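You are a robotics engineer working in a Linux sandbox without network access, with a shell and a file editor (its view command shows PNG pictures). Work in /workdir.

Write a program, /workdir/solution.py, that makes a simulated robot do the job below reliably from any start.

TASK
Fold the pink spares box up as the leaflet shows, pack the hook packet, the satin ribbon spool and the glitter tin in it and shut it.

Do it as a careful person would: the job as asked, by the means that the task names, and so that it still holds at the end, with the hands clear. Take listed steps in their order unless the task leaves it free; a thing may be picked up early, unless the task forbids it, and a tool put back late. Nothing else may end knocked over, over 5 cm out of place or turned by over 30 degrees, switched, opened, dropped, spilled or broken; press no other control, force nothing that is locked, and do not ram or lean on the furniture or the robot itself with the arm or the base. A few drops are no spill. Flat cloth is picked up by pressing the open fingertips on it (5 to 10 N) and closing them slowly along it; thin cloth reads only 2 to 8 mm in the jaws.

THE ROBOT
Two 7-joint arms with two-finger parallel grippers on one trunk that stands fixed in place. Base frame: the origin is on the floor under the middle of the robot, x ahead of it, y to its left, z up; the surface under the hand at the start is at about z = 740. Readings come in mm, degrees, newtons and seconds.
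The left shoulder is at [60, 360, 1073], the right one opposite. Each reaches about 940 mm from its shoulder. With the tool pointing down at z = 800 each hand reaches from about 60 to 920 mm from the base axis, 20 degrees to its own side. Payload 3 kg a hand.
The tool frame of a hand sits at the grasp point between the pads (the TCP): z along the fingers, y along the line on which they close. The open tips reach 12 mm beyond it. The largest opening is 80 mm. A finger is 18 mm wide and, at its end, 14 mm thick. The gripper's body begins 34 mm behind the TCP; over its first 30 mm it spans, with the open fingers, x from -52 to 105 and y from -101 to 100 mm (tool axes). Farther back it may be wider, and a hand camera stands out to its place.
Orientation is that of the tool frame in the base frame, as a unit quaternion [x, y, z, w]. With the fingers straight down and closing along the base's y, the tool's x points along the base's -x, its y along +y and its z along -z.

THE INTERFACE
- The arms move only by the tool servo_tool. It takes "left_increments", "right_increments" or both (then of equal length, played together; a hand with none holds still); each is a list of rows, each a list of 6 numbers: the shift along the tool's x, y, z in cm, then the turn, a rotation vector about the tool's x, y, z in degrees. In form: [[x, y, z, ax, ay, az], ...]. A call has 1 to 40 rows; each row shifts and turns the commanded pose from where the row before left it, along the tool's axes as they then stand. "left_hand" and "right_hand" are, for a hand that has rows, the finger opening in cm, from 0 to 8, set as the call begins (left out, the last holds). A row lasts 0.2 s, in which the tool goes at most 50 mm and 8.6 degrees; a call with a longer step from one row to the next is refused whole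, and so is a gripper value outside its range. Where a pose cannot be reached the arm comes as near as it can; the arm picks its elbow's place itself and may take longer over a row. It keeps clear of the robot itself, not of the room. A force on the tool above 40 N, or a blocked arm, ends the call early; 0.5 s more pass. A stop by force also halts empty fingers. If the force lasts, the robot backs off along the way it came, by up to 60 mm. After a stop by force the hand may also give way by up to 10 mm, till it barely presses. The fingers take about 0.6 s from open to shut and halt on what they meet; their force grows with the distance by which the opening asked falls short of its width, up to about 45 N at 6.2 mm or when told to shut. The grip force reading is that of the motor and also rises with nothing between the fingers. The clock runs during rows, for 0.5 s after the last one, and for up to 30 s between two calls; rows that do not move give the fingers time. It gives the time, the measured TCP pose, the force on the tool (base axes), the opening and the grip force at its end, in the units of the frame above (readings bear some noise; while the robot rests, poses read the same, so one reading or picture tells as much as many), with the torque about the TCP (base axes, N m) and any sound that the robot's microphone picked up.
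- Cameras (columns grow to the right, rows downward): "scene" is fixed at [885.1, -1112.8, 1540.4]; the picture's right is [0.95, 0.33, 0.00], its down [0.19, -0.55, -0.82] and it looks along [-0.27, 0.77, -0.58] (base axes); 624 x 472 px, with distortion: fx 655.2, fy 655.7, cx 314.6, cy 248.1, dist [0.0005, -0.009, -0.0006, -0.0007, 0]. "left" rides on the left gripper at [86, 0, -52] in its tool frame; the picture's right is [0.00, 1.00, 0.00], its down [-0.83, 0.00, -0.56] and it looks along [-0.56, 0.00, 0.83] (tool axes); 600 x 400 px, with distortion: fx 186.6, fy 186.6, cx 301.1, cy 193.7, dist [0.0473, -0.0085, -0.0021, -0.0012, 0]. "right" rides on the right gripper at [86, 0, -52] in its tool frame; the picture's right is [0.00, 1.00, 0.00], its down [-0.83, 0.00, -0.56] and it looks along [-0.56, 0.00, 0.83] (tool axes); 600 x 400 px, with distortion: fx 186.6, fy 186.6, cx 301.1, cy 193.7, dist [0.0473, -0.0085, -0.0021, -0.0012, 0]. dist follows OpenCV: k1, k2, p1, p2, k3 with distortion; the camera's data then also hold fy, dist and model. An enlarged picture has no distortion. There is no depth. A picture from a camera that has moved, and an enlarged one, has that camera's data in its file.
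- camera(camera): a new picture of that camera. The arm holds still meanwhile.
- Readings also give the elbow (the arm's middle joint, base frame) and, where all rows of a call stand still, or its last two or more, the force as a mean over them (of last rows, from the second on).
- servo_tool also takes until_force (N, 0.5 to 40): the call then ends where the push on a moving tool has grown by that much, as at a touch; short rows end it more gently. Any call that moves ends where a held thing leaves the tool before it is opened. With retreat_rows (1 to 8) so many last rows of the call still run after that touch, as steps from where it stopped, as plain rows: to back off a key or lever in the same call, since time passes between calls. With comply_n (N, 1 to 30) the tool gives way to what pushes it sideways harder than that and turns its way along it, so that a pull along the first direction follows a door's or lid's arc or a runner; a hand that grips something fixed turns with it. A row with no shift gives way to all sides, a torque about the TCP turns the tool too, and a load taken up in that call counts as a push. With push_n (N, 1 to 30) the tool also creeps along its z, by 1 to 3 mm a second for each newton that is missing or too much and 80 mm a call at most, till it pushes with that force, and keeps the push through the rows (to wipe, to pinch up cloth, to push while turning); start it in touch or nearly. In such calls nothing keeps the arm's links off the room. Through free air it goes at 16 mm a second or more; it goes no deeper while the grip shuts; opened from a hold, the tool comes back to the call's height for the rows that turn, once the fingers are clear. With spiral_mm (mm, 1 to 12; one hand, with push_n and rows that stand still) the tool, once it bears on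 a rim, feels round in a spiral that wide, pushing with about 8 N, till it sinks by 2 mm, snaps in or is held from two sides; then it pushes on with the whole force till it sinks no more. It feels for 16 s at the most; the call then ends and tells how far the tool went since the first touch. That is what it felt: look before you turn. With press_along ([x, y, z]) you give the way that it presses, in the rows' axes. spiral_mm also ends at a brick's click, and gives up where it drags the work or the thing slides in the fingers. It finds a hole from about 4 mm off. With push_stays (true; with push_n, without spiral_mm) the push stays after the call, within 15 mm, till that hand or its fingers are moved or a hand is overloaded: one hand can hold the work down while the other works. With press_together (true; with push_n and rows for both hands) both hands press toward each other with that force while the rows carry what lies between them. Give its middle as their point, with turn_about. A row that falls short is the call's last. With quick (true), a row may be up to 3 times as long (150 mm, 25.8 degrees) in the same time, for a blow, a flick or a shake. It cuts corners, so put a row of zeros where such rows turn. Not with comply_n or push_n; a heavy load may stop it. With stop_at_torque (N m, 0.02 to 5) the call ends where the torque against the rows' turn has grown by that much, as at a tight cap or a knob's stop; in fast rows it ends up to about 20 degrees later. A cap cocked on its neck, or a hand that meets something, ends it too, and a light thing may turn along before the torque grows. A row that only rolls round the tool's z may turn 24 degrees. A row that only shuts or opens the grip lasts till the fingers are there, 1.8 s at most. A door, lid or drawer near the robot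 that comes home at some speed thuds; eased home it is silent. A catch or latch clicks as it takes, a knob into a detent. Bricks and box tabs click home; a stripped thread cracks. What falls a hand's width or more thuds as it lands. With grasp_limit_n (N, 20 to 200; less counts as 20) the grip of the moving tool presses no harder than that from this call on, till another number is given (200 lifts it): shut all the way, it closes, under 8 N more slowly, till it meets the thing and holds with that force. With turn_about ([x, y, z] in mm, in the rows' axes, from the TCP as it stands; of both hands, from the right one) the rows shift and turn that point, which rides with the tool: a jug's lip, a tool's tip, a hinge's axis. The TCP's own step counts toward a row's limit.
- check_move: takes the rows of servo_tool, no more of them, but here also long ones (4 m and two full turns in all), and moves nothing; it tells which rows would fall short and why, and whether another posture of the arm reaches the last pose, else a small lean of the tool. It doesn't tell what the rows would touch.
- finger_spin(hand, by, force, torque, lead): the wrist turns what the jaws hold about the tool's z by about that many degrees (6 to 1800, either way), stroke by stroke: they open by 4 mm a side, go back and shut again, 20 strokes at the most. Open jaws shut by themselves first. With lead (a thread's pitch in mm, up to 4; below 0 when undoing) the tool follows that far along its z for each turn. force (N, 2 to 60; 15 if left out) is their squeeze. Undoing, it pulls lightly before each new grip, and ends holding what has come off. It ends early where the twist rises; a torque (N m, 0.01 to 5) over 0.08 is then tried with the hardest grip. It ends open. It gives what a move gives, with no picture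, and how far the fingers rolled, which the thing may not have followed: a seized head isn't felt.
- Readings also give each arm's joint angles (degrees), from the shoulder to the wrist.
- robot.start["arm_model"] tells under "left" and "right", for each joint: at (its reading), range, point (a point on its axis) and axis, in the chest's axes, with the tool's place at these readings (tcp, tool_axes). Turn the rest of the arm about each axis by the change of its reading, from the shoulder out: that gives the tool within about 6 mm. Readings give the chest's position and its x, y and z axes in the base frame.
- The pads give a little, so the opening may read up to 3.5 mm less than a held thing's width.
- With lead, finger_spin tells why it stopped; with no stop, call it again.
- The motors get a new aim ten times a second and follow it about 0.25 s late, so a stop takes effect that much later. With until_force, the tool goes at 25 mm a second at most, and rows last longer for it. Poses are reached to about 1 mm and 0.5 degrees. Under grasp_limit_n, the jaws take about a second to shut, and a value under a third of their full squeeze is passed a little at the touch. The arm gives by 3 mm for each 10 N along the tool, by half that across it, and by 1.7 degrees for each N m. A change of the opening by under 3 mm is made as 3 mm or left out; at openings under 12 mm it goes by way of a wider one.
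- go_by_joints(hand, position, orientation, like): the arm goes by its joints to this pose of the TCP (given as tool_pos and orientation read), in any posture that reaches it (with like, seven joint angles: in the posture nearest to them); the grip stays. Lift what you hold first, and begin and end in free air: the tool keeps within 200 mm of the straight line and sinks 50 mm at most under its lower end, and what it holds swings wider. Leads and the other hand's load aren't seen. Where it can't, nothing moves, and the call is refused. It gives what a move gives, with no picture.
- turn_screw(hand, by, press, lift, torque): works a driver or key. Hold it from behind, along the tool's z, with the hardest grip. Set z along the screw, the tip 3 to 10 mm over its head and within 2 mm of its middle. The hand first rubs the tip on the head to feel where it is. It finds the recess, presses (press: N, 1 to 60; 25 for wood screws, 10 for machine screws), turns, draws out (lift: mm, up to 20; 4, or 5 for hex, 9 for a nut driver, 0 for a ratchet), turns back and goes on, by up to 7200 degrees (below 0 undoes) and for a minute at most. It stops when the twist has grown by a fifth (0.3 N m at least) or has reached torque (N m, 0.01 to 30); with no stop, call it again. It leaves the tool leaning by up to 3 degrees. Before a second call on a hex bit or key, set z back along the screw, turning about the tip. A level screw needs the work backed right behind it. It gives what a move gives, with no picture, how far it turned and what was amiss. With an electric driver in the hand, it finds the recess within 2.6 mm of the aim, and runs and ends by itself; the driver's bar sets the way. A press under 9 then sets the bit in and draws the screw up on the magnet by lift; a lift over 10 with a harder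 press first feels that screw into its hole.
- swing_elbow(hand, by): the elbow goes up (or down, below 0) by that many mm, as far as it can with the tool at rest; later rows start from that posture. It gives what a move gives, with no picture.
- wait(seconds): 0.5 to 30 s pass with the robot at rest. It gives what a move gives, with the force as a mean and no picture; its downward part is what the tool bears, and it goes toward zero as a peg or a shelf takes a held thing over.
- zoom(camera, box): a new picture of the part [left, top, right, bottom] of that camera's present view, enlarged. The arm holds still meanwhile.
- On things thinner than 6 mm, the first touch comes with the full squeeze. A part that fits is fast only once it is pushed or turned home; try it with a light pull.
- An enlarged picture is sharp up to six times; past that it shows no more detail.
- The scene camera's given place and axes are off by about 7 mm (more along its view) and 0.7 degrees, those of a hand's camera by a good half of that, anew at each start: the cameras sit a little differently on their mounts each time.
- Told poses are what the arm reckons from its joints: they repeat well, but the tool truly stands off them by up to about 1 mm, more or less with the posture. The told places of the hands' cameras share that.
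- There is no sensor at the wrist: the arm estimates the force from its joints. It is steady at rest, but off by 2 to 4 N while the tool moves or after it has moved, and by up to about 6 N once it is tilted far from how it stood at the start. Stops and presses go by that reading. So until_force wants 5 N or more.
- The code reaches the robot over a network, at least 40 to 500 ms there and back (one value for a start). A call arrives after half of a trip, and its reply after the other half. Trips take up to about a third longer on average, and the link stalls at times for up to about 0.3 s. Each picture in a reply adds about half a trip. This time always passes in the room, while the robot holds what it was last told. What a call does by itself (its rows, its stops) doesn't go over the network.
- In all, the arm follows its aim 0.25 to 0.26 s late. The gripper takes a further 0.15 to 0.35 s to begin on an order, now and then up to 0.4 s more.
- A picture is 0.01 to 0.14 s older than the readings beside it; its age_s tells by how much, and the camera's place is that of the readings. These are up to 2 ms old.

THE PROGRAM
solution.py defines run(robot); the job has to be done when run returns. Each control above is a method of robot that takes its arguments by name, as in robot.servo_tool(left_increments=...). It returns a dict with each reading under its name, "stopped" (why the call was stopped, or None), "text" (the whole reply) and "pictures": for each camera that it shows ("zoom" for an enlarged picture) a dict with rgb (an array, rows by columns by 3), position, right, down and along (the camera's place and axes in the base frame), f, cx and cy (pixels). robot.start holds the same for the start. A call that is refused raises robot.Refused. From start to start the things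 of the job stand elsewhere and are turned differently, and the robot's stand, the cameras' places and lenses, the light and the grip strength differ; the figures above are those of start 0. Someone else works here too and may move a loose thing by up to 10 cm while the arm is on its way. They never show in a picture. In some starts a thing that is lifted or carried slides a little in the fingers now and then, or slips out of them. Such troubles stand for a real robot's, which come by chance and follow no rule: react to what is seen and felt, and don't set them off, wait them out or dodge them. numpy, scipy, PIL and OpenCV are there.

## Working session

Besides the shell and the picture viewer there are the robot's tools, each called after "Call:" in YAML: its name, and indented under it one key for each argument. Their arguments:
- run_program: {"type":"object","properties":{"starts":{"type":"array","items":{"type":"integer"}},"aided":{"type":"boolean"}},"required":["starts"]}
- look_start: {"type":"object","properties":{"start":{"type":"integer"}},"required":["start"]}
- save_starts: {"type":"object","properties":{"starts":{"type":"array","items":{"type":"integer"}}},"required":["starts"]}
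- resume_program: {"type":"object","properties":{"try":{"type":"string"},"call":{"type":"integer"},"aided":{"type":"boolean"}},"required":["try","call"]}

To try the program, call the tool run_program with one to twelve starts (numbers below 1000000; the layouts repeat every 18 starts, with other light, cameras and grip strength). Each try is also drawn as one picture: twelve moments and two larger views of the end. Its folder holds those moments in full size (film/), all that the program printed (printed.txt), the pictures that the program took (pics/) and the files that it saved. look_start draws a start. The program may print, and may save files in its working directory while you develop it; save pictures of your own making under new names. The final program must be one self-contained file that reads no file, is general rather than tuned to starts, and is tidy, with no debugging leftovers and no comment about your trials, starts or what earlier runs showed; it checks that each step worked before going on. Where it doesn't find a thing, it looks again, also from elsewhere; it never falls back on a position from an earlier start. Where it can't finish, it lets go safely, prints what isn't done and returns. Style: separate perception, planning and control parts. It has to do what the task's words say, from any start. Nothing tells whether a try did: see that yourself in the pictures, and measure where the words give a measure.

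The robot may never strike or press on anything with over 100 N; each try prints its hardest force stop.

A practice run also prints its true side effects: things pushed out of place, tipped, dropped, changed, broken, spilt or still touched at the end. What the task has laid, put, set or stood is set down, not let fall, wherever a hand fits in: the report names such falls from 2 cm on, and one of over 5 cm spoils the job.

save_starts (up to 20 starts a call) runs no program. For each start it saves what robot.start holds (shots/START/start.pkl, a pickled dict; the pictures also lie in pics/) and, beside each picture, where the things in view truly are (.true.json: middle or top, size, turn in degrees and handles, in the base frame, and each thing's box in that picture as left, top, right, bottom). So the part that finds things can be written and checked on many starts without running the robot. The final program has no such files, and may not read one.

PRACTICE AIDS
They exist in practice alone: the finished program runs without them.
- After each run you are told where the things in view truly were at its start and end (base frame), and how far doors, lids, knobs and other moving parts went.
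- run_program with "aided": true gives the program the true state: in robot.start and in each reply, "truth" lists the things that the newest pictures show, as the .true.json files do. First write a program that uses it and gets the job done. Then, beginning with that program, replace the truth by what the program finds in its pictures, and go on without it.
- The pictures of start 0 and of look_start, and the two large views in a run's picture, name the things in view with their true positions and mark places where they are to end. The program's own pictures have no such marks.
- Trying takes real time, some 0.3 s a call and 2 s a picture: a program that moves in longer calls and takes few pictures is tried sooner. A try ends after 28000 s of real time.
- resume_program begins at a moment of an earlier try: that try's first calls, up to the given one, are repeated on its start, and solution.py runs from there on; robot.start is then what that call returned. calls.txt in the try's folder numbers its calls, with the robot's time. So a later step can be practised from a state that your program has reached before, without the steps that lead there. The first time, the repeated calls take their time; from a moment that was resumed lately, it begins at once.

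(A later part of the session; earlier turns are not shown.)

Call:
run_program:
  starts: [0,3,5,6,8,9,10,12]
  aided: true

```text
start 0: the program ran to its end; ended at 1269 s after 610 calls; force stops 3, the hardest at 40 N; side effects: none; picture: runs/066_start0/film.png
truly, at the start (base frame, mm): pink spares box middle [589.0, -237.0, 741.0], turned 27.0 degrees; hook packet middle [780.0, -160.0, 749.0], turned -41.0 degrees; pink spares box inside top [588.0, -236.0, 743.0], turned 27.0 degrees; satin ribbon spool middle [588.0, 87.0, 749.0], turned -36.0 degrees; glitter tin middle [691.0, -58.0, 749.0], turned -53.0 degrees; box leaflet middle [763.0, 119.0, 873.0], turned -43.0 degrees; pink spares box left side middle [489.0, -288.0, 741.0], turned to -0.0 degrees (shut 90.0, open 0.0); pink spares box left front ear middle [530.0, -370.0, 741.0], turned to -0.0 degrees (shut 90.0, open 0.0); pink spares box right lid wing middle [597.0, -29.0, 741.0], turned to 0.0 degrees (shut 90.0, open 0.0); pink spares box lid flap middle [471.0, -4.0, 741.0], turned to 0.0 degrees (shut 90.0, open 0.0); pink spares box left back ear middle [448.0, -206.0, 741.0], turned to 0.0 degrees (shut 90.0, open 0.0); pink spares box front wall middle [630.0, -320.0, 741.0], turned to -0.0 degrees (shut 90.0, open 0.0); pink spares box wall top middle [643.0, -346.0, 741.0], turned to -0.0 degrees (shut 90.0, open 0.0); pink spares box back wall middle [547.0, -155.0, 741.0], turned to -0.0 degrees (shut 90.0, open 0.0); pink spares box lid middle [508.0, -77.0, 741.0], turned to -0.0 degrees (shut 90.0, open 0.0); pink spares box inner wall middle [656.0, -371.0, 741.0], turned to -0.0 degrees (shut 90.0, open 0.0)
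truly, at the end (base frame, mm): pink spares box middle [569.0, -192.0, 741.0], turned 25.0 degrees; pink spares box inside top [569.0, -190.0, 743.0], turned 25.0 degrees; pink spares box left lid wing middle [493.0, -222.0, 774.0], turned to 90.4 degrees (shut 90.0, open 0.0); pink spares box left side middle [491.0, -228.0, 767.0], turned to 89.2 degrees (shut 90.0, open 0.0); pink spares box left front ear middle [544.0, -273.0, 767.0], turned to 89.6 degrees (shut 90.0, open 0.0); pink spares box wall top middle [596.0, -249.0, 793.0], turned to 79.3 degrees (shut 90.0, open 0.0); pink spares box lid middle [566.0, -185.0, 793.0], turned to 92.2 degrees (shut 90.0, open 0.0); pink spares box left back ear middle [490.0, -159.0, 767.0], turned to 89.6 degrees (shut 90.0, open 0.0); pink spares box lid flap middle [593.0, -242.0, 772.0], turned to 87.5 degrees (shut 90.0, open 0.0); pink spares box inner wall middle [594.0, -246.0, 769.0], turned to 99.8 degrees (shut 90.0, open 0.0); pink spares box front wall middle [597.0, -252.0, 767.0], turned to 89.5 degrees (shut 90.0, open 0.0); pink spares box back wall middle [541.0, -130.0, 767.0], turned to 87.5 degrees (shut 90.0, open 0.0); pink spares box right lid wing middle [642.0, -154.0, 774.0], turned to 89.8 degrees (shut 90.0, open 0.0); pink spares box right side middle [648.0, -155.0, 767.0], turned to 89.2 degrees (shut 90.0, open 0.0); orange reel cap middle [700.0, -439.0, 749.0], turned 45.0 degrees
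truly, parts that move: pink spares box left side turns from 90 (shut) to 0 (open) degrees: -0 at the start, -0 to 157.2 on the way, 89.2 at the end; pink spares box left front ear turns from 90 (shut) to 0 (open) degrees: -0 at the start, -66.4 to 146.1 on the way, 89.6 at the end; pink spares box right lid wing turns from 90 (shut) to 0 (open) degrees: 0 at the start, 0 to 155.6 on the way, 89.8 at the end; pink spares box lid flap turns from 90 (shut) to 0 (open) degrees: 0 at the start, 0 to 104.3 on the way, 87.5 at the end; pink spares box left back ear turns from 90 (shut) to 0 (open) degrees: 0 at the start, -57.9 to 146.3 on the way, 89.6 at the end; pink spares box front wall turns from 90 (shut) to 0 (open) degrees: -0 at the start, -0.2 to 90.6 on the way, 89.5 at the end; pink spares box wall top turns from 90 (shut) to 0 (open) degrees: -0 at the start, -0 to 80.4 on the way, 79.3 at the end; pink spares box back wall turns from 90 (shut) to 0 (open) degrees: -0 at the start, -2.5 to 87.7 on the way, 87.5 at the end

start 3: the program ran to its end; ended at 1082 s after 566 calls; force stops 0; side effects: none; picture: runs/066_start3/film.png
truly, at the start (base frame, mm): pink spares box middle [546.0, -200.0, 741.0], turned 51.0 degrees; hook packet middle [607.0, -2.0, 749.0], turned 135.0 degrees; pink spares box inside top [545.0, -199.0, 743.0], turned 51.0 degrees; satin ribbon spool middle [805.0, -209.0, 749.0], turned -39.0 degrees; glitter tin middle [714.0, -92.0, 749.0], turned 47.0 degrees; box leaflet middle [759.0, 66.0, 873.0], turned -45.0 degrees; pink spares box left side middle [476.0, -288.0, 741.0], turned to -0.0 degrees (shut 90.0, open 0.0); pink spares box right lid wing middle [467.0, -8.0, 741.0], turned to 0.0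 degrees (shut 90.0, open 0.0); pink spares box left back ear middle [405.0, -231.0, 741.0], turned to 0.0 degrees (shut 90.0, open 0.0); pink spares box left front ear middle [549.0, -346.0, 741.0], turned to -0.0 degrees (shut 90.0, open 0.0); pink spares box right back ear middle [544.0, -55.0, 741.0], turned to 0.0 degrees (shut 90.0, open 0.0); pink spares box back wall middle [474.0, -143.0, 741.0], turned to -0.0 degrees (shut 90.0, open 0.0); pink spares box front wall middle [618.0, -258.0, 741.0], turned to -0.0 degrees (shut 90.0, open 0.0); pink spares box left lid wing middle [341.0, -165.0, 741.0], turned to 0.0 degrees (shut 90.0, open 0.0); pink spares box wall top middle [641.0, -276.0, 741.0], turned to -0.0 degrees (shut 90.0, open 0.0); pink spares box lid middle [406.0, -88.0, 741.0], turned to -0.0 degrees (shut 90.0, open 0.0)
truly, at the end (base frame, mm): pink spares box middle [537.0, -205.0, 741.0], turned 50.0 degrees; pink spares box inside top [536.0, -203.0, 743.0], turned 50.0 degrees; pink spares box left lid wing middle [481.0, -264.0, 774.0], turned to 90.5 degrees (shut 90.0, open 0.0); pink spares box left side middle [481.0, -271.0, 767.0], turned to 89.2 degrees (shut 90.0, open 0.0); pink spares box lid middle [531.0, -200.0, 793.0], turned to 91.9 degrees (shut 90.0, open 0.0); pink spares box wall top middle [585.0, -246.0, 793.0], turned to 79.1 degrees (shut 90.0, open 0.0); pink spares box lid flap middle [579.0, -240.0, 773.0], turned to 87.7 degrees (shut 90.0, open 0.0); pink spares box back wall middle [485.0, -161.0, 767.0], turned to 87.5 degrees (shut 90.0, open 0.0); pink spares box inner wall middle [582.0, -243.0, 769.0], turned to 100.0 degrees (shut 90.0, open 0.0); pink spares box front wall middle [588.0, -248.0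, 767.0], turned to 89.5 degrees (shut 90.0, open 0.0); pink spares box right back ear middle [526.0, -119.0, 767.0], turned to 89.5 degrees (shut 90.0, open 0.0); pink spares box right front ear middle [622.0, -202.0, 767.0], turned to 89.6 degrees (shut 90.0, open 0.0); pink spares box right lid wing middle [587.0, -140.0, 774.0], turned to 90.3 degrees (shut 90.0, open 0.0); pink spares box right side middle [593.0, -138.0, 767.0], turned to 89.2 degrees (shut 90.0, open 0.0); orange reel cap middle [665.0, -474.0, 749.0], turned 45.0 degrees
truly, parts that move: pink spares box left side turns from 90 (shut) to 0 (open) degrees: -0 at the start, -0 to 155.8 on the way, 89.2 at the end; pink spares box right lid wing turns from 90 (shut) to 0 (open) degrees: 0 at the start, 0 to 155.8 on the way, 90.3 at the end; pink spares box left back ear turns from 90 (shut) to 0 (open) degrees: 0 at the start, -55.6 to 146.1 on the way, 89.5 at the end; pink spares box left front ear turns from 90 (shut) to 0 (open) degrees: -0 at the start, -56.8 to 146.8 on the way, 89.6 at the end; pink spares box right back ear turns from 90 (shut) to 0 (open) degrees: 0 at the start, -54 to 142.1 on the way, 89.5 at the end; pink spares box back wall turns from 90 (shut) to 0 (open) degrees: -0 at the start, -2.6 to 90.5 on the way, 87.5 at the end; pink spares box front wall turns from 90 (shut) to 0 (open) degrees: -0 at the start, -0.2 to 90.6 on the way, 89.5 at the end; pink spares box left lid wing turns from 90 (shut) to 0 (open) degrees: 0 at the start, 0 to 156.9 on the way, 90.5 at the end

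start 5: the program ran to its end; ended at 1071 s after 500 calls; force stops 2, the hardest at 40 N; side effects: none; picture: runs/066_start5/film.png
truly, at the start (base frame, mm): pink spares box middle [528.0, 190.0, 741.0], turned 77.0 degrees; hook packet middle [822.0, 362.0, 749.0], turned 4.0 degrees; pink spares box inside top [527.0, 191.0, 743.0], turned 77.0 degrees; satin ribbon spool middle [581.0, 377.0, 749.0], turned 13.0 degrees; glitter tin middle [690.0, 328.0, 749.0], turned -58.0 degrees; pink spares box left front ear middle [594.0, 61.0, 741.0], turned to -0.0 degrees (shut 90.0, open 0.0); pink spares box left side middle [504.0, 81.0, 741.0], turned to -0.0 degrees (shut 90.0, open 0.0); box leaflet middle [590.0, 534.0, 873.0], turned 0.0 degrees; pink spares box front wall middle [618.0, 170.0, 741.0], turned to -0.0 degrees (shut 90.0, open 0.0); pink spares box wall top middle [646.0, 164.0, 741.0], turned to -0.0 degrees (shut 90.0, open 0.0); pink spares box inner wall middle [674.0, 158.0, 741.0], turned to -0.0 degrees (shut 90.0, open 0.0); pink spares box left back ear middle [414.0, 101.0, 741.0], turned to 0.0 degrees (shut 90.0, open 0.0); pink spares box right lid wing middle [372.0, 328.0, 741.0], turned to 0.0 degrees (shut 90.0, open 0.0); pink spares box right back ear middle [463.0, 320.0, 741.0], turned to 0.0 degrees (shut 90.0, open 0.0); pink spares box back wall middle [438.0, 210.0, 741.0], turned to -0.0 degrees (shut 90.0, open 0.0); pink spares box left lid wing middle [328.0, 131.0, 741.0], turned to 0.0 degrees (shut 90.0, open 0.0)
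truly, at the end (base frame, mm): pink spares box middle [508.0, 150.0, 741.0], turned 79.0 degrees; hook packet middle [822.0, 362.0, 749.0], turned 4.0 degrees; pink spares box inside top [506.0, 150.0, 743.0], turned 79.0 degrees; satin ribbon spool middle [517.0, 395.0, 749.0], turned 14.0 degrees; glitter tin middle [690.0, 328.0, 749.0], turned -58.0 degrees; pink spares box right lid wing middle [358.0, 261.0, 800.0], turned to 91.3 degrees (shut 90.0, open 0.0); pink spares box lid flap middle [279.0, 194.0, 823.0], turned to 58.5 degrees (shut 90.0, open 0.0); pink spares box right back ear middle [453.0, 220.0, 768.0], turned to 82.5 degrees (shut 90.0, open 0.0); pink spares box right side middle [524.0, 235.0, 767.0], turned to 88.8 degrees (shut 90.0, open 0.0); pink spares box lid middle [339.0, 182.0, 781.0], turned to -1.0 degrees (shut 90.0, open 0.0); pink spares box wall top middle [570.0, 138.0, 793.0], turned to 78.0 degrees (shut 90.0, open 0.0); pink spares box back wall middle [419.0, 167.0, 751.0], turned to 21.3 degrees (shut 90.0, open 0.0); pink spares box left lid wing middle [327.0, 101.0, 800.0], turned to 90.3 degrees (shut 90.0, open 0.0); box leaflet middle [590.0, 534.0, 873.0], turned 0.0 degrees; pink spares box left back ear middle [432.0, 105.0, 768.0], turned to 84.2 degrees (shut 90.0, open 0.0); pink spares box inner wall middle [567.0, 139.0, 769.0], turned to 101.0 degrees (shut 90.0, open 0.0)
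truly, parts that move: pink spares box left front ear turns from 90 (shut) to 0 (open) degrees: -0 at the start, -55.7 to 145.1 on the way, 89.6 at the end; pink spares box left side turns from 90 (shut) to 0 (open) degrees: -0 at the start, -0 to 156.5 on the way, 88.8 at the end; pink spares box front wall turns from 90 (shut) to 0 (open) degrees: -0 at the start, -0.2 to 90.6 on the way, 89.6 at the end; pink spares box wall top turns from 90 (shut) to 0 (open) degrees: -0 at the start, -1.3 to 82.1 on the way, 78 at the end; pink spares box inner wall turns from 90 (shut) to 0 (open) degrees: -0 at the start, -0 to 138.4 on the way, 101 at the end; pink spares box left back ear turns from 90 (shut) to 0 (open) degrees: 0 at the start, -64 to 145.7 on the way, 84.2 at the end; pink spares box right lid wing turns from 90 (shut) to 0 (open) degrees: 0 at the start, 0 to 156.1 on the way, 91.3 at the end; pink spares box right back ear turns from 90 (shut) to 0 (open) degrees: 0 at the start, -57.4 to 142.9 on the way, 82.5 at the end
unfinished could not stand the back wall up

start 6: the program ran to its end; ended at 1416 s after 735 calls; force stops 14, the hardest at 51 N; side effects: none; picture: runs/066_start6/film.png
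truly, at the start (base frame, mm): pink spares box middle [585.0, -196.0, 741.0], turned 70.0 degrees; hook packet middle [818.0, -153.0, 749.0], turned -144.0 degrees; pink spares box inside top [583.0, -195.0, 743.0], turned 70.0 degrees; satin ribbon spool middle [575.0, 57.0, 749.0], turned -163.0 degrees; glitter tin middle [711.0, -16.0, 749.0], turned 64.0 degrees; pink spares box left side middle [546.0, -301.0, 741.0], turned to -0.0 degrees (shut 90.0, open 0.0); pink spares box left front ear middle [633.0, -333.0, 741.0], turned to -0.0 degrees (shut 90.0, open 0.0); orange reel cap middle [700.0, -439.0, 749.0], turned 45.0 degrees; pink spares box left back ear middle [460.0, -269.0, 741.0], turned to 0.0 degrees (shut 90.0, open 0.0); teal bobbin middle [742.0, -396.0, 746.0], turned 45.0 degrees; pink spares box right lid wing middle [449.0, -38.0, 741.0], turned to 0.0 degrees (shut 90.0, open 0.0); pink spares box front wall middle [672.0, -228.0, 741.0], turned to -0.0 degrees (shut 90.0, open 0.0); pink spares box right back ear middle [538.0, -59.0, 741.0], turned to 0.0 degrees (shut 90.0, open 0.0); pink spares box left lid wing middle [379.0, -227.0, 741.0], turned to 0.0 degrees (shut 90.0, open 0.0); pink spares box wall top middle [699.0, -238.0, 741.0], turned to -0.0 degrees (shut 90.0, open 0.0); pink spares box back wall middle [499.0, -164.0, 741.0], turned to -0.0 degrees (shut 90.0, open 0.0)
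truly, at the end (base frame, mm): pink spares box middle [630.0, -101.0, 741.0], turned 46.0 degrees; hook packet middle [658.0, -69.0, 752.0], turned -134.0 degrees; pink spares box inside top [629.0, -100.0, 743.0], turned 46.0 degrees; satin ribbon spool middle [591.0, -92.0, 752.0], turned -101.0 degrees; glitter tin middle [622.0, -125.0, 752.0], turned -44.0 degrees; pink spares box left lid wing middle [487.0, -86.0, 843.0], turned to 73.3 degrees (shut 90.0, open 0.0); pink spares box lid flap middle [527.0, -4.0, 906.0], turned to 61.3 degrees (shut 90.0, open 0.0); pink spares box left side middle [570.0, -164.0, 767.0], turned to 89.7 degrees (shut 90.0, open 0.0); pink spares box left front ear middle [637.0, -187.0, 767.0], turned to 87.0 degrees (shut 90.0, open 0.0); pink spares box left back ear middle [543.0, -98.0, 767.0], turned to 86.4 degrees (shut 90.0, open 0.0); pink spares box right lid wing middle [604.0, 35.0, 844.0], turned to 93.9 degrees (shut 90.0, open 0.0); pink spares box lid middle [536.0, -12.0, 833.0], turned to 21.7 degrees (shut 90.0, open 0.0); pink spares box inner wall middle [684.0, -152.0, 791.0], turned to 76.9 degrees (shut 90.0, open 0.0); pink spares box wall top middle [702.0, -169.0, 784.0], turned to 44.6 degrees (shut 90.0, open 0.0); pink spares box front wall middle [690.0, -158.0, 761.0], turned to 49.7 degrees (shut 90.0, open 0.0); pink spares box back wall middle [568.0, -42.0, 759.0], turned to 43.9 degrees (shut 90.0, open 0.0)
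truly, parts that move: pink spares box left side turns from 90 (shut) to 0 (open) degrees: -0 at the start, -0 to 156.6 on the way, 89.7 at the end; pink spares box left front ear turns from 90 (shut) to 0 (open) degrees: -0 at the start, -56.2 to 146 on the way, 87 at the end; pink spares box left back ear turns from 90 (shut) to 0 (open) degrees: 0 at the start, -64.2 to 146.3 on the way, 86.4 at the end; pink spares box right lid wing turns from 90 (shut) to 0 (open) degrees: 0 at the start, 0 to 160.9 on the way, 93.9 at the end; pink spares box front wall turns from 90 (shut) to 0 (open) degrees: -0 at the start, -0.1 to 90.5 on the way, 49.7 at the end; pink spares box right back ear turns from 90 (shut) to 0 (open) degrees: 0 at the start, -56.5 to 142.7 on the way, 87 at the end; pink spares box left lid wing turns from 90 (shut) to 0 (open) degrees: 0 at the start, 0 to 137.8 on the way, 73.3 at the end; pink spares box wall top turns from 90 (shut) to 0 (open) degrees: -0 at the start, -0.8 to 80.1 on the way, 44.6 at the end
unfinished could not shut the lid

start 8: the program ran to its end; ended at 1098 s after 563 calls; force stops 12, the hardest at 57 N; side effects: none; picture: runs/066_start8/film.png
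truly, at the start (base frame, mm): pink spares box middle [607.0, -263.0, 741.0], turned 60.0 degrees; hook packet middle [849.0, -236.0, 749.0], turned -31.0 degrees; pink spares box inside top [605.0, -263.0, 743.0], turned 60.0 degrees; satin ribbon spool middle [697.0, -89.0, 749.0], turned 65.0 degrees; glitter tin middle [767.0, -152.0, 749.0], turned -45.0 degrees; pink spares box left back ear middle [471.0, -313.0, 741.0], turned to 0.0 degrees (shut 90.0, open 0.0); pink spares box left lid wing middle [398.0, -258.0, 741.0], turned to 0.0 degrees (shut 90.0, open 0.0); pink spares box left side middle [550.0, -360.0, 741.0], turned to -0.0 degrees (shut 90.0, open 0.0); pink spares box back wall middle [527.0, -217.0, 741.0], turned to -0.0 degrees (shut 90.0, open 0.0); pink spares box lid middle [452.0, -173.0, 741.0], turned to -0.0 degrees (shut 90.0, open 0.0); pink spares box left front ear middle [630.0, -407.0, 741.0], turned to -0.0 degrees (shut 90.0, open 0.0); pink spares box lid flap middle [381.0, -131.0, 741.0], turned to 0.0 degrees (shut 90.0, open 0.0); pink spares box front wall middle [686.0, -310.0, 741.0], turned to -0.0 degrees (shut 90.0, open 0.0); pink spares box right back ear middle [584.0, -120.0, 741.0], turned to 0.0 degrees (shut 90.0, open 0.0); pink spares box right lid wing middle [501.0, -84.0, 741.0], turned to 0.0 degrees (shut 90.0, open 0.0); pink spares box wall top middle [711.0, -325.0, 741.0], turned to -0.0 degrees (shut 90.0, open 0.0)
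truly, at the end (base frame, mm): pink spares box middle [588.0, -183.0, 741.0], turned 59.0 degrees; pink spares box left lid wing middle [542.0, -251.0, 774.0], turned to 91.0 degrees (shut 90.0, open 0.0); pink spares box left side middle [543.0, -258.0, 767.0], turned to 89.2 degrees (shut 90.0, open 0.0); pink spares box lid middle [582.0, -180.0, 793.0], turned to 92.3 degrees (shut 90.0, open 0.0); pink spares box back wall middle [530.0, -148.0, 767.0], turned to 87.5 degrees (shut 90.0, open 0.0); pink spares box wall top middle [643.0, -216.0, 793.0], turned to 77.5 degrees (shut 90.0, open 0.0); pink spares box lid flap middle [635.0, -212.0, 772.0], turned to 87.4 degrees (shut 90.0, open 0.0); pink spares box inner wall middle [639.0, -214.0, 769.0], turned to 101.5 degrees (shut 90.0, open 0.0); pink spares box front wall middle [645.0, -218.0, 767.0], turned to 89.6 degrees (shut 90.0, open 0.0); pink spares box right back ear middle [564.0, -101.0, 767.0], turned to 89.6 degrees (shut 90.0, open 0.0); pink spares box right lid wing middle [627.0, -111.0, 774.0], turned to 89.9 degrees (shut 90.0, open 0.0); pink spares box right front ear middle [672.0, -167.0, 767.0], turned to 89.6 degrees (shut 90.0, open 0.0); pink spares box right side middle [633.0, -109.0, 767.0], turned to 89.2 degrees (shut 90.0, open 0.0)
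truly, parts that move: pink spares box left back ear turns from 90 (shut) to 0 (open) degrees: 0 at the start, -58.2 to 146.8 on the way, 89.6 at the end; pink spares box left lid wing turns from 90 (shut) to 0 (open) degrees: 0 at the start, 0 to 158.5 on the way, 91 at the end; pink spares box left side turns from 90 (shut) to 0 (open) degrees: -0 at the start, -0 to 156.3 on the way, 89.2 at the end; pink spares box back wall turns from 90 (shut) to 0 (open) degrees: -0 at the start, -2.7 to 87.5 on the way, 87.5 at the end; pink spares box lid turns from 90 (shut) to 0 (open) degrees: -0 at the start, -0.1 to 92.3 on the way, 92.3 at the end; pink spares box left front ear turns from 90 (shut) to 0 (open) degrees: -0 at the start, -56.8 to 145.9 on the way, 89.6 at the end; pink spares box lid flap turns from 90 (shut) to 0 (open) degrees: 0 at the start, 0 to 102.9 on the way, 87.4 at the end; pink spares box front wall turns from 90 (shut) to 0 (open) degrees: -0 at the start, -0.1 to 90.6 on the way, 89.6 at the end

start 9: the program ran to its end; ended at 1002 s after 502 calls; force stops 5, the hardest at 40 N; side effects: none; picture: runs/066_start9/film.png
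truly, at the start (base frame, mm): pink spares box middle [591.0, -152.0, 741.0], turned 17.0 degrees; hook packet middle [757.0, -5.0, 749.0], turned -58.0 degrees; pink spares box inside top [590.0, -151.0, 743.0], turned 17.0 degrees; satin ribbon spool middle [854.0, -123.0, 749.0], turned 97.0 degrees; glitter tin middle [707.0, 52.0, 749.0], turned 39.0 degrees; pink spares box left front ear middle [511.0, -274.0, 741.0], turned to -0.0 degrees (shut 90.0, open 0.0); pink spares box left side middle [484.0, -186.0, 741.0], turned to -0.0 degrees (shut 90.0, open 0.0); pink spares box wall top middle [627.0, -268.0, 741.0], turned to -0.0 degrees (shut 90.0, open 0.0); pink spares box inner wall middle [635.0, -295.0, 741.0], turned to -0.0 degrees (shut 90.0, open 0.0); pink spares box front wall middle [618.0, -241.0, 741.0], turned to -0.0 degrees (shut 90.0, open 0.0); pink spares box left back ear middle [457.0, -98.0, 741.0], turned to 0.0 degrees (shut 90.0, open 0.0); pink spares box right front ear middle [725.0, -207.0, 741.0], turned to -0.0 degrees (shut 90.0, open 0.0); pink spares box back wall middle [563.0, -64.0, 741.0], turned to -0.0 degrees (shut 90.0, open 0.0); pink spares box right side middle [698.0, -119.0, 741.0], turned to -0.0 degrees (shut 90.0, open 0.0); pink spares box lid flap middle [513.0, 97.0, 741.0], turned to -0.0 degrees (shut 90.0, open 0.0); pink spares box right lid wing middle [633.0, 52.0, 741.0], turned to 0.0 degrees (shut 90.0, open 0.0)
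truly, at the end (base frame, mm): pink spares box middle [579.0, -151.0, 741.0], turned 15.0 degrees; pink spares box inside top [579.0, -149.0, 743.0], turned 15.0 degrees; pink spares box left front ear middle [541.0, -227.0, 767.0], turned to 89.6 degrees (shut 90.0, open 0.0); pink spares box wall top middle [596.0, -212.0, 793.0], turned to 78.8 degrees (shut 90.0, open 0.0); pink spares box left lid wing middle [498.0, -169.0, 773.0], turned to 88.4 degrees (shut 90.0, open 0.0); pink spares box left side middle [495.0, -174.0, 767.0], turned to 89.3 degrees (shut 90.0, open 0.0); pink spares box lid middle [577.0, -144.0, 792.0], turned to 92.6 degrees (shut 90.0, open 0.0); pink spares box lid flap middle [594.0, -204.0, 771.0], turned to 87.1 degrees (shut 90.0, open 0.0); pink spares box inner wall middle [595.0, -209.0, 769.0], turned to 100.2 degrees (shut 90.0, open 0.0); pink spares box front wall middle [597.0, -215.0, 767.0], turned to 89.6 degrees (shut 90.0, open 0.0); pink spares box left back ear middle [506.0, -105.0, 767.0], turned to 89.6 degrees (shut 90.0, open 0.0); pink spares box back wall middle [561.0, -86.0, 767.0], turned to 87.5 degrees (shut 90.0, open 0.0); pink spares box right lid wing middle [657.0, -125.0, 773.0], turned to 89.7 degrees (shut 90.0, open 0.0); pink spares box right side middle [663.0, -128.0, 767.0], turned to 89.3 degrees (shut 90.0, open 0.0)
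truly, parts that move: pink spares box left front ear turns from 90 (shut) to 0 (open) degrees: -0 at the start, -54.3 to 147.2 on the way, 89.6 at the end; pink spares box left side turns from 90 (shut) to 0 (open) degrees: -0 at the start, -0 to 155.9 on the way, 89.3 at the end; pink spares box wall top turns from 90 (shut) to 0 (open) degrees: -0 at the start, -0.1 to 80.9 on the way, 78.8 at the end; pink spares box inner wall turns from 90 (shut) to 0 (open) degrees: -0 at the start, -0 to 140.1 on the way, 100.2 at the end; pink spares box front wall turns from 90 (shut) to 0 (open) degrees: -0 at the start, -0.2 to 90.6 on the way, 89.6 at the end; pink spares box left back ear turns from 90 (shut) to 0 (open) degrees: 0 at the start, -62 to 146.3 on the way, 89.6 at the end; pink spares box right front ear turns from 90 (shut) to 0 (open) degrees: -0 at the start, -52.2 to 145.9 on the way, 89.6 at the end; pink spares box back wall turns from 90 (shut) to 0 (open) degrees: -0 at the start, -3.7 to 88.3 on the way, 87.5 at the end

start 10: the program ran to its end; ended at 1009 s after 545 calls; force stops 1, the hardest at 40 N; side effects: none; picture: runs/066_start10/film.png
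truly, at the start (base frame, mm): pink spares box middle [592.0, -163.0, 741.0], turned 76.0 degrees; hook packet middle [810.0, -267.0, 749.0], turned 3.0 degrees; pink spares box inside top [591.0, -163.0, 743.0], turned 76.0 degrees; satin ribbon spool middle [715.0, -19.0, 749.0], turned 47.0 degrees; glitter tin middle [766.0, -81.0, 749.0], turned -78.0 degrees; box leaflet middle [865.0, 31.0, 873.0], turned -45.0 degrees; pink spares box left back ear middle [476.0, -249.0, 741.0], turned to 0.0 degrees (shut 90.0, open 0.0); pink spares box left side middle [565.0, -272.0, 741.0], turned to -0.0 degrees (shut 90.0, open 0.0); pink spares box left lid wing middle [391.0, -216.0, 741.0], turned to 0.0 degrees (shut 90.0, open 0.0); pink spares box right side middle [620.0, -54.0, 741.0], turned to -0.0 degrees (shut 90.0, open 0.0); pink spares box right back ear middle [531.0, -32.0, 741.0], turned to 0.0 degrees (shut 90.0, open 0.0); pink spares box back wall middle [503.0, -140.0, 741.0], turned to -0.0 degrees (shut 90.0, open 0.0); pink spares box right front ear middle [710.0, -77.0, 741.0], turned to -0.0 degrees (shut 90.0, open 0.0); pink spares box left front ear middle [654.0, -295.0, 741.0], turned to -0.0 degrees (shut 90.0, open 0.0); pink spares box lid middle [419.0, -119.0, 741.0], turned to -0.0 degrees (shut 90.0, open 0.0); pink spares box front wall middle [682.0, -186.0, 741.0], turned to -0.0 degrees (shut 90.0, open 0.0)
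truly, at the end (base frame, mm): pink spares box middle [595.0, -129.0, 741.0], turned 72.0 degrees; pink spares box inside top [594.0, -128.0, 743.0], turned 72.0 degrees; pink spares box left lid wing middle [566.0, -205.0, 774.0], turned to 90.0 degrees (shut 90.0, open 0.0); pink spares box left side middle [568.0, -211.0, 767.0], turned to 89.2 degrees (shut 90.0, open 0.0); pink spares box lid middle [588.0, -126.0, 793.0], turned to 92.0 degrees (shut 90.0, open 0.0); pink spares box back wall middle [531.0, -108.0, 767.0], turned to 87.5 degrees (shut 90.0, open 0.0); pink spares box wall top middle [656.0, -148.0, 793.0], turned to 81.6 degrees (shut 90.0, open 0.0); pink spares box lid flap middle [648.0, -146.0, 773.0], turned to 87.6 degrees (shut 90.0, open 0.0); pink spares box inner wall middle [652.0, -147.0, 768.0], turned to 97.6 degrees (shut 90.0, open 0.0); pink spares box front wall middle [659.0, -150.0, 767.0], turned to 89.5 degrees (shut 90.0, open 0.0); pink spares box right back ear middle [553.0, -53.0, 767.0], turned to 89.5 degrees (shut 90.0, open 0.0); pink spares box right lid wing middle [617.0, -49.0, 774.0], turned to 89.7 degrees (shut 90.0, open 0.0); pink spares box right front ear middle [674.0, -94.0, 767.0], turned to 89.6 degrees (shut 90.0, open 0.0)
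truly, parts that move: pink spares box left back ear turns from 90 (shut) to 0 (open) degrees: 0 at the start, -63.5 to 145.1 on the way, 89.5 at the end; pink spares box left side turns from 90 (shut) to 0 (open) degrees: -0 at the start, -0 to 156.3 on the way, 89.2 at the end; pink spares box left lid wing turns from 90 (shut) to 0 (open) degrees: 0 at the start, 0 to 156 on the way, 90 at the end; pink spares box right side turns from 90 (shut) to 0 (open) degrees: -0 at the start, -0 to 156 on the way, 89.2 at the end; pink spares box right back ear turns from 90 (shut) to 0 (open) degrees: 0 at the start, -56.7 to 143.1 on the way, 89.5 at the end; pink spares box back wall turns from 90 (shut) to 0 (open) degrees: -0 at the start, -3.3 to 87.5 on the way, 87.5 at the end; pink spares box right front ear turns from 90 (shut) to 0 (open) degrees: -0 at the start, -55.6 to 146 on the way, 89.6 at the end; pink spares box left front ear turns from 90 (shut) to 0 (open) degrees: -0 at the start, -55.7 to 145.8 on the way, 89.6 at the end

start 12: the program ran to its end; ended at 1168 s after 529 calls; force stops 3, the hardest at 40 N; side effects: none; picture: runs/066_start12/film.png
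truly, at the start (base frame, mm): pink spares box middle [577.0, -263.0, 741.0], turned 79.0 degrees; hook packet middle [820.0, -224.0, 749.0], turned 51.0 degrees; pink spares box inside top [575.0, -263.0, 743.0], turned 79.0 degrees; satin ribbon spool middle [582.0, -18.0, 749.0], turned -137.0 degrees; glitter tin middle [704.0, -90.0, 749.0], turned -34.0 degrees; pink spares box left lid wing middle [378.0, -326.0, 741.0], turned to 0.0 degrees (shut 90.0, open 0.0); pink spares box left back ear middle [464.0, -354.0, 741.0], turned to 0.0 degrees (shut 90.0, open 0.0); pink spares box right back ear middle [509.0, -135.0, 741.0], turned to 0.0 degrees (shut 90.0, open 0.0); pink spares box lid middle [401.0, -227.0, 741.0], turned to -0.0 degrees (shut 90.0, open 0.0); pink spares box right lid wing middle [418.0, -128.0, 741.0], turned to 0.0 degrees (shut 90.0, open 0.0); pink spares box left side middle [554.0, -373.0, 741.0], turned to -0.0 degrees (shut 90.0, open 0.0); pink spares box back wall middle [486.0, -245.0, 741.0], turned to -0.0 degrees (shut 90.0, open 0.0); pink spares box lid flap middle [320.0, -211.0, 741.0], turned to 0.0 degrees (shut 90.0, open 0.0); pink spares box right side middle [599.0, -153.0, 741.0], turned to -0.0 degrees (shut 90.0, open 0.0); box leaflet middle [805.0, 17.0, 873.0], turned -46.0 degrees; pink spares box left front ear middle [645.0, -391.0, 741.0], turned to -0.0 degrees (shut 90.0, open 0.0)
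truly, at the end (base frame, mm): pink spares box middle [582.0, -215.0, 741.0], turned 78.0 degrees; pink spares box left lid wing middle [561.0, -295.0, 774.0], turned to 89.6 degrees (shut 90.0, open 0.0); pink spares box lid middle [575.0, -214.0, 793.0], turned to 92.2 degrees (shut 90.0, open 0.0); pink spares box left side middle [564.0, -300.0, 767.0], turned to 89.2 degrees (shut 90.0, open 0.0); pink spares box back wall middle [515.0, -201.0, 767.0], turned to 87.5 degrees (shut 90.0, open 0.0); pink spares box wall top middle [644.0, -228.0, 793.0], turned to 82.0 degrees (shut 90.0, open 0.0); pink spares box right back ear middle [531.0, -145.0, 767.0], turned to 89.5 degrees (shut 90.0, open 0.0); pink spares box lid flap middle [636.0, -227.0, 772.0], turned to 87.4 degrees (shut 90.0, open 0.0); pink spares box inner wall middle [640.0, -227.0, 768.0], turned to 97.2 degrees (shut 90.0, open 0.0); pink spares box front wall middle [647.0, -229.0, 767.0], turned to 89.5 degrees (shut 90.0, open 0.0); pink spares box right lid wing middle [594.0, -134.0, 774.0], turned to 89.7 degrees (shut 90.0, open 0.0); pink spares box right side middle [599.0, -130.0, 767.0], turned to 89.2 degrees (shut 90.0, open 0.0)
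truly, parts that move: pink spares box left lid wing turns from 90 (shut) to 0 (open) degrees: 0 at the start, 0 to 154.8 on the way, 89.6 at the end; pink spares box left back ear turns from 90 (shut) to 0 (open) degrees: 0 at the start, -63.8 to 141.9 on the way, 89.5 at the end; pink spares box right back ear turns from 90 (shut) to 0 (open) degrees: 0 at the start, -57.1 to 143.1 on the way, 89.5 at the end; pink spares box lid turns from 90 (shut) to 0 (open) degrees: -0 at the start, -0.4 to 92.2 on the way, 92.2 at the end; pink spares box right lid wing turns from 90 (shut) to 0 (open) degrees: 0 at the start, 0 to 155.2 on the way, 89.7 at the end; pink spares box left side turns from 90 (shut) to 0 (open) degrees: -0 at the start, -0 to 156.4 on the way, 89.2 at the end; pink spares box back wall turns from 90 (shut) to 0 (open) degrees: -0 at the start, -4.1 to 87.5 on the way, 87.5 at the end; pink spares box lid flap turns from 90 (shut) to 0 (open) degrees: 0 at the start, 0 to 100.5 on the way, 87.4 at the end
```

```bash
cd /workdir; cp -r src dev/src_066; cut -c1-170 runs/066_start5/log.txt | tail -60
```

```text
#200 431s   see lr moved 1 off 0.6 sup 0.87 front 19/19
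#200 431s ROLL THE INNER WALL IN
#214 457s ! r stopped in row 2 (right hand): the held thing left the tool; the commanded pose is now the measured one
#221 469s ! r heard:click, click
#223 472s   ok r cost 4 hold [52 104] [10 -0 0]
#225 472s   see lr moved 1 off 0.7 sup 0.87 front 90/90 top 82/82 inner 97/98
#225 472s TURN THE BACK EAR+ IN
#247 526s   ok l cost 2 hold [-42 177] [-7 7 -3]
#249 526s   see lr moved 2 off 0.2 sup 0.87 be+ 84/83
#249 526s TURN THE BACK EAR- IN
#269 575s   ok r cost 0 hold [46 180] [-8 0 6]
#271 575s   see lr moved 1 off 0.6 sup 0.97 be- 85/84
#271 575s PRISE UP THE WING+
#292 624s   ok l cost 5 hold [-41 149] [7 -4 5]
#294 624s   see lr moved 1 off 1.2 sup 0.90 w+ 19/20
#294 624s PRISE UP THE WING-
#316 674s   ok r cost 0 hold [43 150] [-7 -4 6]
#318 674s   see lr moved 0 off 1.2 sup 0.94 w- 24/23
#318 674s PRISE UP THE FLAP
#329 704s ! r right hand out of reach, appro:row 31 (row 31: the arm would meet the other arm; short by 19.0 mm and 8.0 degrees)
#340 725s   ok r cost 1 hold [44 169] [-4 7 6]
#342 725s   see lr moved 8 off 1.2 sup 0.94 flap 23/25
#342 725s FOLD THE FLAP OVER
#348 746s   ok r cost 1 hold [44 169] [-4 7 6]
#350 746s   see lr moved 1 off 1.1 sup 0.91 flap 59/59
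#350 746s FOLD THE WING- OVER
#367 792s   ok r cost 1 hold [38 152] [8 -5 -3]
#369 792s   see lr moved 0 off 0.6 sup 0.92 w- 92/91
#369 792s FOLD THE WING+ OVER
#383 822s ! l stopped in row 6 (left hand): F at 40 N 
#389 840s   ok l cost 5 hold [-38 152] [-8 -5 -3]
#391 840s   see lr moved 1 off 0.5 sup 0.90 w+ 91/92
#391 840s LIFT THE BACK WALL
#411 884s   ok r cost 0 hold [65 -62] [-8 0 5]
#413 884s   see lr moved 2 off 0.2 sup 0.88 back 23/nan
#413 884s STAND THE BACK WALL UP
#423 907s ! r right hand out of reach, appro:row 16 (row 16: the arm would meet the other arm; short by 5.0 mm and 0.0 degrees)
#424 908s ! r right hand out of reach, appro:row 1 (row 1: the arm would meet the other arm; short by 15.0 mm and 1.0 degrees)
#424 908s   NO WAY right [38 4] [72 21 2 117 -34 47 -67] [78 24 -0 115 -36 46 -65] [-31 38 34 120 35 44 48]
#428 917s STAND THE BACK WALL UP
#435 936s ! r right hand out of reach, appro:row 15 (row 15: the arm would meet the other arm; short by 22.0 mm and 1.0 degrees)
#436 937s ! r right hand out of reach, appro:row 1 (row 1: the arm would meet the other arm; short by 18.0 mm and 0.0 degrees)
#436 937s   NO WAY right [47 6] [74 20 -2 118 -55 52 -57] [84 29 -0 112 -52 57 -49] [-36 40 39 121 31 42 -129]
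#440 946s STAND THE BACK WALL UP
#448 961s MOVE [-40 0] 0 3s
#456 979s   ok l cost 0
#457 979s STAND THE BACK WALL UP
#466 996s ! r right hand out of reach, appro:row 14 (row 14: the arm would meet the other arm; short by 4.0 mm and 1.0 degrees)
#467 997s ! r right hand out of reach, appro:row 1 (row 1: the arm would meet the other arm; short by 18.0 mm and 3.0 degrees)
#467 997s   NO WAY right [38 11] [82 9 4 125 -37 67 -44] [84 28 -0 114 -53 57 -47] [-23 49 35 99 4 73 -138]
#471 1006s STAND THE BACK WALL UP
#480 1026s ! r right hand out of reach, appro:row 17 (row 17: the arm would meet the other arm; short by 25.0 mm and 4.0 degrees)
#481 1027s ! r right hand out of reach, appro:row 1 (row 1: the arm would meet the other arm; short by 14.0 mm and 2.0 degrees)
#481 1027s   NO WAY right [33 6] [72 20 1 119 -35 46 -62] [78 23 -0 118 -37 45 -63] [-19 40 32 109 3 60 42]
#485 1036s STAND THE BACK WALL UP
#493 1056s ! r right hand out of reach, appro:row 17 (row 17: the arm would meet the other arm; short by 24.0 mm and 3.0 degrees)
#494 1056s ! r right hand out of reach, appro:row 1 (row 1: the arm would meet the other arm; short by 12.0 mm and 1.0 degrees)
#494 1056s   NO WAY right [33 9] [94 21 -21 121 -24 42 99] [102 25 -25 119 -23 40 108] [-21 41 34 109 2 59 -136]
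#498 1066s UNFINISHED could not stand the back wall up
#500 1070s end real 1563
```

```bash
cd /workdir && cut -c1-150 runs/066_start6/log.txt
```

```text
#14 8s room 8 off 2.5 [586 -198 70] h[1 -3] s[4 -3] g[0 -2] 3
#45 73s room 16 off 0.9 [586 -196 70] h[1 0] s[4 0] g[0 -2] 3
#45 73s PRISE UP THE SIDE+
#62 124s   ok l cost 1 hold [-52 0] [7 4 6]
#64 124s   see lr moved 3 off 1.5 sup 0.74 s+ 16/19
#64 124s PRISE UP THE SIDE-
#87 176s   ok r cost 1 hold [49 2] [-8 5 4]
#89 176s   see lr moved 3 off 1.1 sup 0.80 s- 17/19
#89 176s FOLD THE SIDE- OVER
#93 182s ! r stopped in row 2 (right hand): F at 40 N 
#98 198s   ok r cost 0 hold [49 2] [-8 5 4]
#100 198s   see lr moved 2 off 1.4 sup 0.88 s- 89/88 fe- -29/-28 be- -32/-32
#100 198s FOLD THE SIDE+ OVER
#108 214s   see r moved 6 off 1.2 sup 0.89
#118 241s   ok l cost 0 hold [-52 0] [-10 0 0]
#120 241s   see lr moved 1 off 0.8 sup 0.94 s+ 89/88 fe+ -27/-28 be+ -28/-29
#120 241s TURN THE FRONT EAR+ IN
#142 293s   ok r cost 0 hold [-25 154] [0 10 -3]
#144 293s   see lr moved 2 off 1.4 sup 0.84 fe+ 85/84
#144 293s TURN THE FRONT EAR- IN
#155 324s   ok r cost 0 hold [-25 154] [0 10 -3]
#157 324s   see lr moved 2 off 1.9 sup 0.93 fe- 86/84
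#157 324s FOLD THE INNER WALL OVER
#179 371s   ok r cost 1 hold [45 104] [10 -0 -2]
#181 371s   see lr moved 3 off 0.6 sup 0.83 inner 77/81 top 5/1 front 1/0
#181 371s LIFT THE FRONT WALL
#191 391s   ok r cost 2 hold [45 104] [10 -0 -2]
#193 391s   see lr moved 2 off 1.3 sup 0.87 front 23/22
#193 391s ROLL THE INNER WALL IN
#213 422s ! r heard:click, click
#215 425s   ok r cost 5 hold [45 104] [10 -0 -2]
#217 425s   see lr moved 1 off 0.2 sup 0.89 front 90/90 top 82/79 inner 97/100
#217 425s TURN THE BACK EAR+ IN
#240 476s   ok r cost 1 hold [-42 212] [-7 7 -3]
#242 476s   see lr moved 5 off 1.0 sup 0.81 be+ 82/83
#242 476s TURN THE BACK EAR- IN
#262 524s   ok r cost 0 hold [42 212] [7 7 -3]
#264 524s   see lr moved 2 off 1.2 sup 0.84 be- 85/85
#264 524s PRISE UP THE WING+
#285 564s   ok l cost 2 hold [-42 151] [0 9 5]
#287 564s   see lr moved 1 off 1.4 sup 0.90 w+ 19/22
#287 564s PRISE UP THE WING-
#312 613s   ok r cost 6 hold [40 186] [-5 -8 3]
#314 613s   see lr moved 1 off 1.4 sup 0.97 w- 22/23
#314 613s PRISE UP THE FLAP
#338 661s   ok l cost 2 hold [-44 146] [-10 -3 0]
#340 661s   see lr moved 4 off 1.1 sup 0.95 flap 21/21
#340 661s FOLD THE FLAP OVER
#344 669s ! r stopped in row 2 (right hand): F at 40 N 
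#356 690s ! l stopped in row 6 (left hand): F at 40 N 
#362 706s   ok l cost 0 hold [-43 147] [6 6 5]
#364 706s   see lr moved 1 off 2.1 sup 0.89 flap 58/58
#364 706s MOVE [40 0] 0 1s
#375 729s   ok r cost 0
#376 729s FOLD THE WING- OVER
#387 750s ! r stopped in row 6 (left hand): F at 40 N 
#390 754s ! r stopped in row 2 (left hand): the arm was blocked (hand on something outside); the commanded pose is now the m
#391 755s   FAILED r cost 3 hold [42 190] [10 -0 0]
#393 755s   see lr moved 2 off 1.1 sup 0.89 w- 24/23
#403 772s   REVIEW off 0.7 sup 0.94 w- 24/23
#403 772s FOLD THE WING- OVER
#416 800s ! r stopped in row 22 (left hand): F at 40 N 
#419 804s ! r stopped in row 4 (left hand): F at 42 N 
#422 808s   FAILED r cost 15 hold [42 150] [9 -5 0]
#424 808s   see lr moved 5 off 0.9 sup 0.88 w- 80/79
#424 808s FOLD THE WING+ OVER
#441 839s ! l stopped in row 6 (left hand): F at 40 N 
#447 856s   ok l cost 0 hold [-42 190] [-9 -5 0]
#449 856s   see lr moved 1 off 1.4 sup 0.82 w+ 97/94
#449 856s LIFT THE BACK WALL
#453 866s ! r stopped in row 2 (right hand): F at 40 N 
#472 904s   ok l cost 0 hold [-63 -59] [7 7 3]
#474 904s   see lr moved 2 off 0.4 sup 0.90 back 23/nan
#474 904s STAND THE BACK WALL UP
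#481 926s   ok l cost 0 hold [-63 -59] [7 7 3]
#483 926s   see lr moved 2 off 1.1 sup 0.90 back 41/nan
#486 933s PICK hook packet
#489 943s   spot hook True [819 -153] [818 -153 749]
#493 952s   ok r cost 0
#496 960s    None cost 2 None
#496 960s PICK hook packet
#498 969s   spot hook True [741 -118] [741 -117 749]
#498 969s    None cost 3 None
#498 969s PICK hook packet
#500 979s   spot hook True [742 -117] [741 -117 749]
#504 986s   ok r cost 0
#504 986s    ('right', Grip(across=1, lean=0)) cost 2 36.9
#513 996s   in box hook [42 2] [42 2 12]
#513 996s PICK satin ribbon spool
#520 1010s   spot sati True [576 55] [575 57 749]
#524 1017s   ok l cost 0
#524 1017s    ('left', Grip(across=0, lean=0)) cost 1 48.6
#533 1029s   in box sati [-22 28] [-22 30 12]
#533 1029s PICK glitter tin
#537 1034s   spot glit True [711 -15] [711 -16 749]
#541 1041s   ok l cost 0
#541 1041s    ('left', Grip(across=0, lean=0)) cost 1 39.5
#549 1051s   in box glit [-24 -27] [-25 -24 12]
#549 1051s SHUT THE LID
#565 1084s ! l stopped in row 3 (left hand): F at 41 N 
#569 1091s ! l stopped in row 10 (left hand): F at 49 N 
#572 1096s ! l stopped in row 8 (left hand): F at 47 N 
#575 1100s ! l stopped in row 3 (left hand): the held thing left the tool; the commanded pose is now the measured one
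#576 1100s   FAILED l cost 0 hold [-84 -73] [-5 -5 -7]
#578 1100s   see lr moved 58 off 39.3 sup 0.21 back 69/nan lid 47/30 flap 63/60 w- 95/75
#591 1125s   REVIEW off 0.8 sup 0.90 back 48/45 lid 18/21 flap 62/60 be+ 86/nan be- 86/85
#591 1125s SHUT THE LID
#606 1167s ! l stopped in row 9 (left hand): F at 46 N 
#609 1171s ! l stopped in row 8 (left hand): F at 47 N 
#612 1175s ! l stopped in row 3 (left hand): the held thing left the tool; the commanded pose is now the measured one
#613 1176s   FAILED l cost 1 hold [-84 -73] [5 5 7]
#615 1176s   see lr moved 10 off 32.5 sup 0.12 back 71/nan lid 63/32 flap 77/60 inner 97/105 w- 95/74 top 82/74
#629 1203s   REVIEW off 0.3 sup 0.91 back 48/46 lid 21/23 flap 61/60 be+ 87/nan be- 86/85
#629 1203s SHUT THE LID
#642 1240s ! l stopped in row 7 (left hand): the held thing left the tool; the commanded pose is now the measured one
#643 1243s ! l stopped in row 8 (left hand): F at 51 N 
#644 1244s ! r stopped in row 3 (left hand): the held thing left the tool; the commanded pose is now the measured one
#646 1246s   FAILED l cost 4 hold [-84 -72] [6 4 7]
#648 1246s   see lr moved 22 off 3.2 sup 0.53 back 64/nan lid 69/32 flap 108/62 inner 97/106 w- 95/73 top 82/73
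#659 1267s   REVIEW off 0.7 sup 0.90 back 48/nan lid 21/23 flap 62/61 be+ 86/86 be- 86/85
#659 1267s MOVE [28 28] 0 2s
#669 1293s   ok r cost 0
#670 1293s   see r moved 24 off 29.5 sup 0.60 inner 97/77 front 90/52 top 82/41
#679 1308s   REVIEW off 0.8 sup 0.72
#679 1308s SHUT THE LID
#688 1327s   see l moved 24 off 23.8 sup 0.78 inner 97/78 front 90/52 top 82/44 lid 13/22
#698 1345s   REVIEW off 1.2 sup 0.67
#698 1345s SHUT THE LID
#709 1367s   see l moved 23 off 23.1 sup 0.75 inner 97/78 front 90/50 top 82/45 lid 12/22
#719 1384s   REVIEW off 1.3 sup 0.72
#719 1384s SHUT THE LID
#721 1389s   see r moved 4 off 4.0 sup 0.72 inner 97/77 front 90/50 top 82/44
#728 1404s   see l moved 19 off 22.6 sup 0.79 inner 97/77 front 90/50 top 82/45 lid 15/22
#732 1412s UNFINISHED could not shut the lid
#735 1416s end real 2057
```

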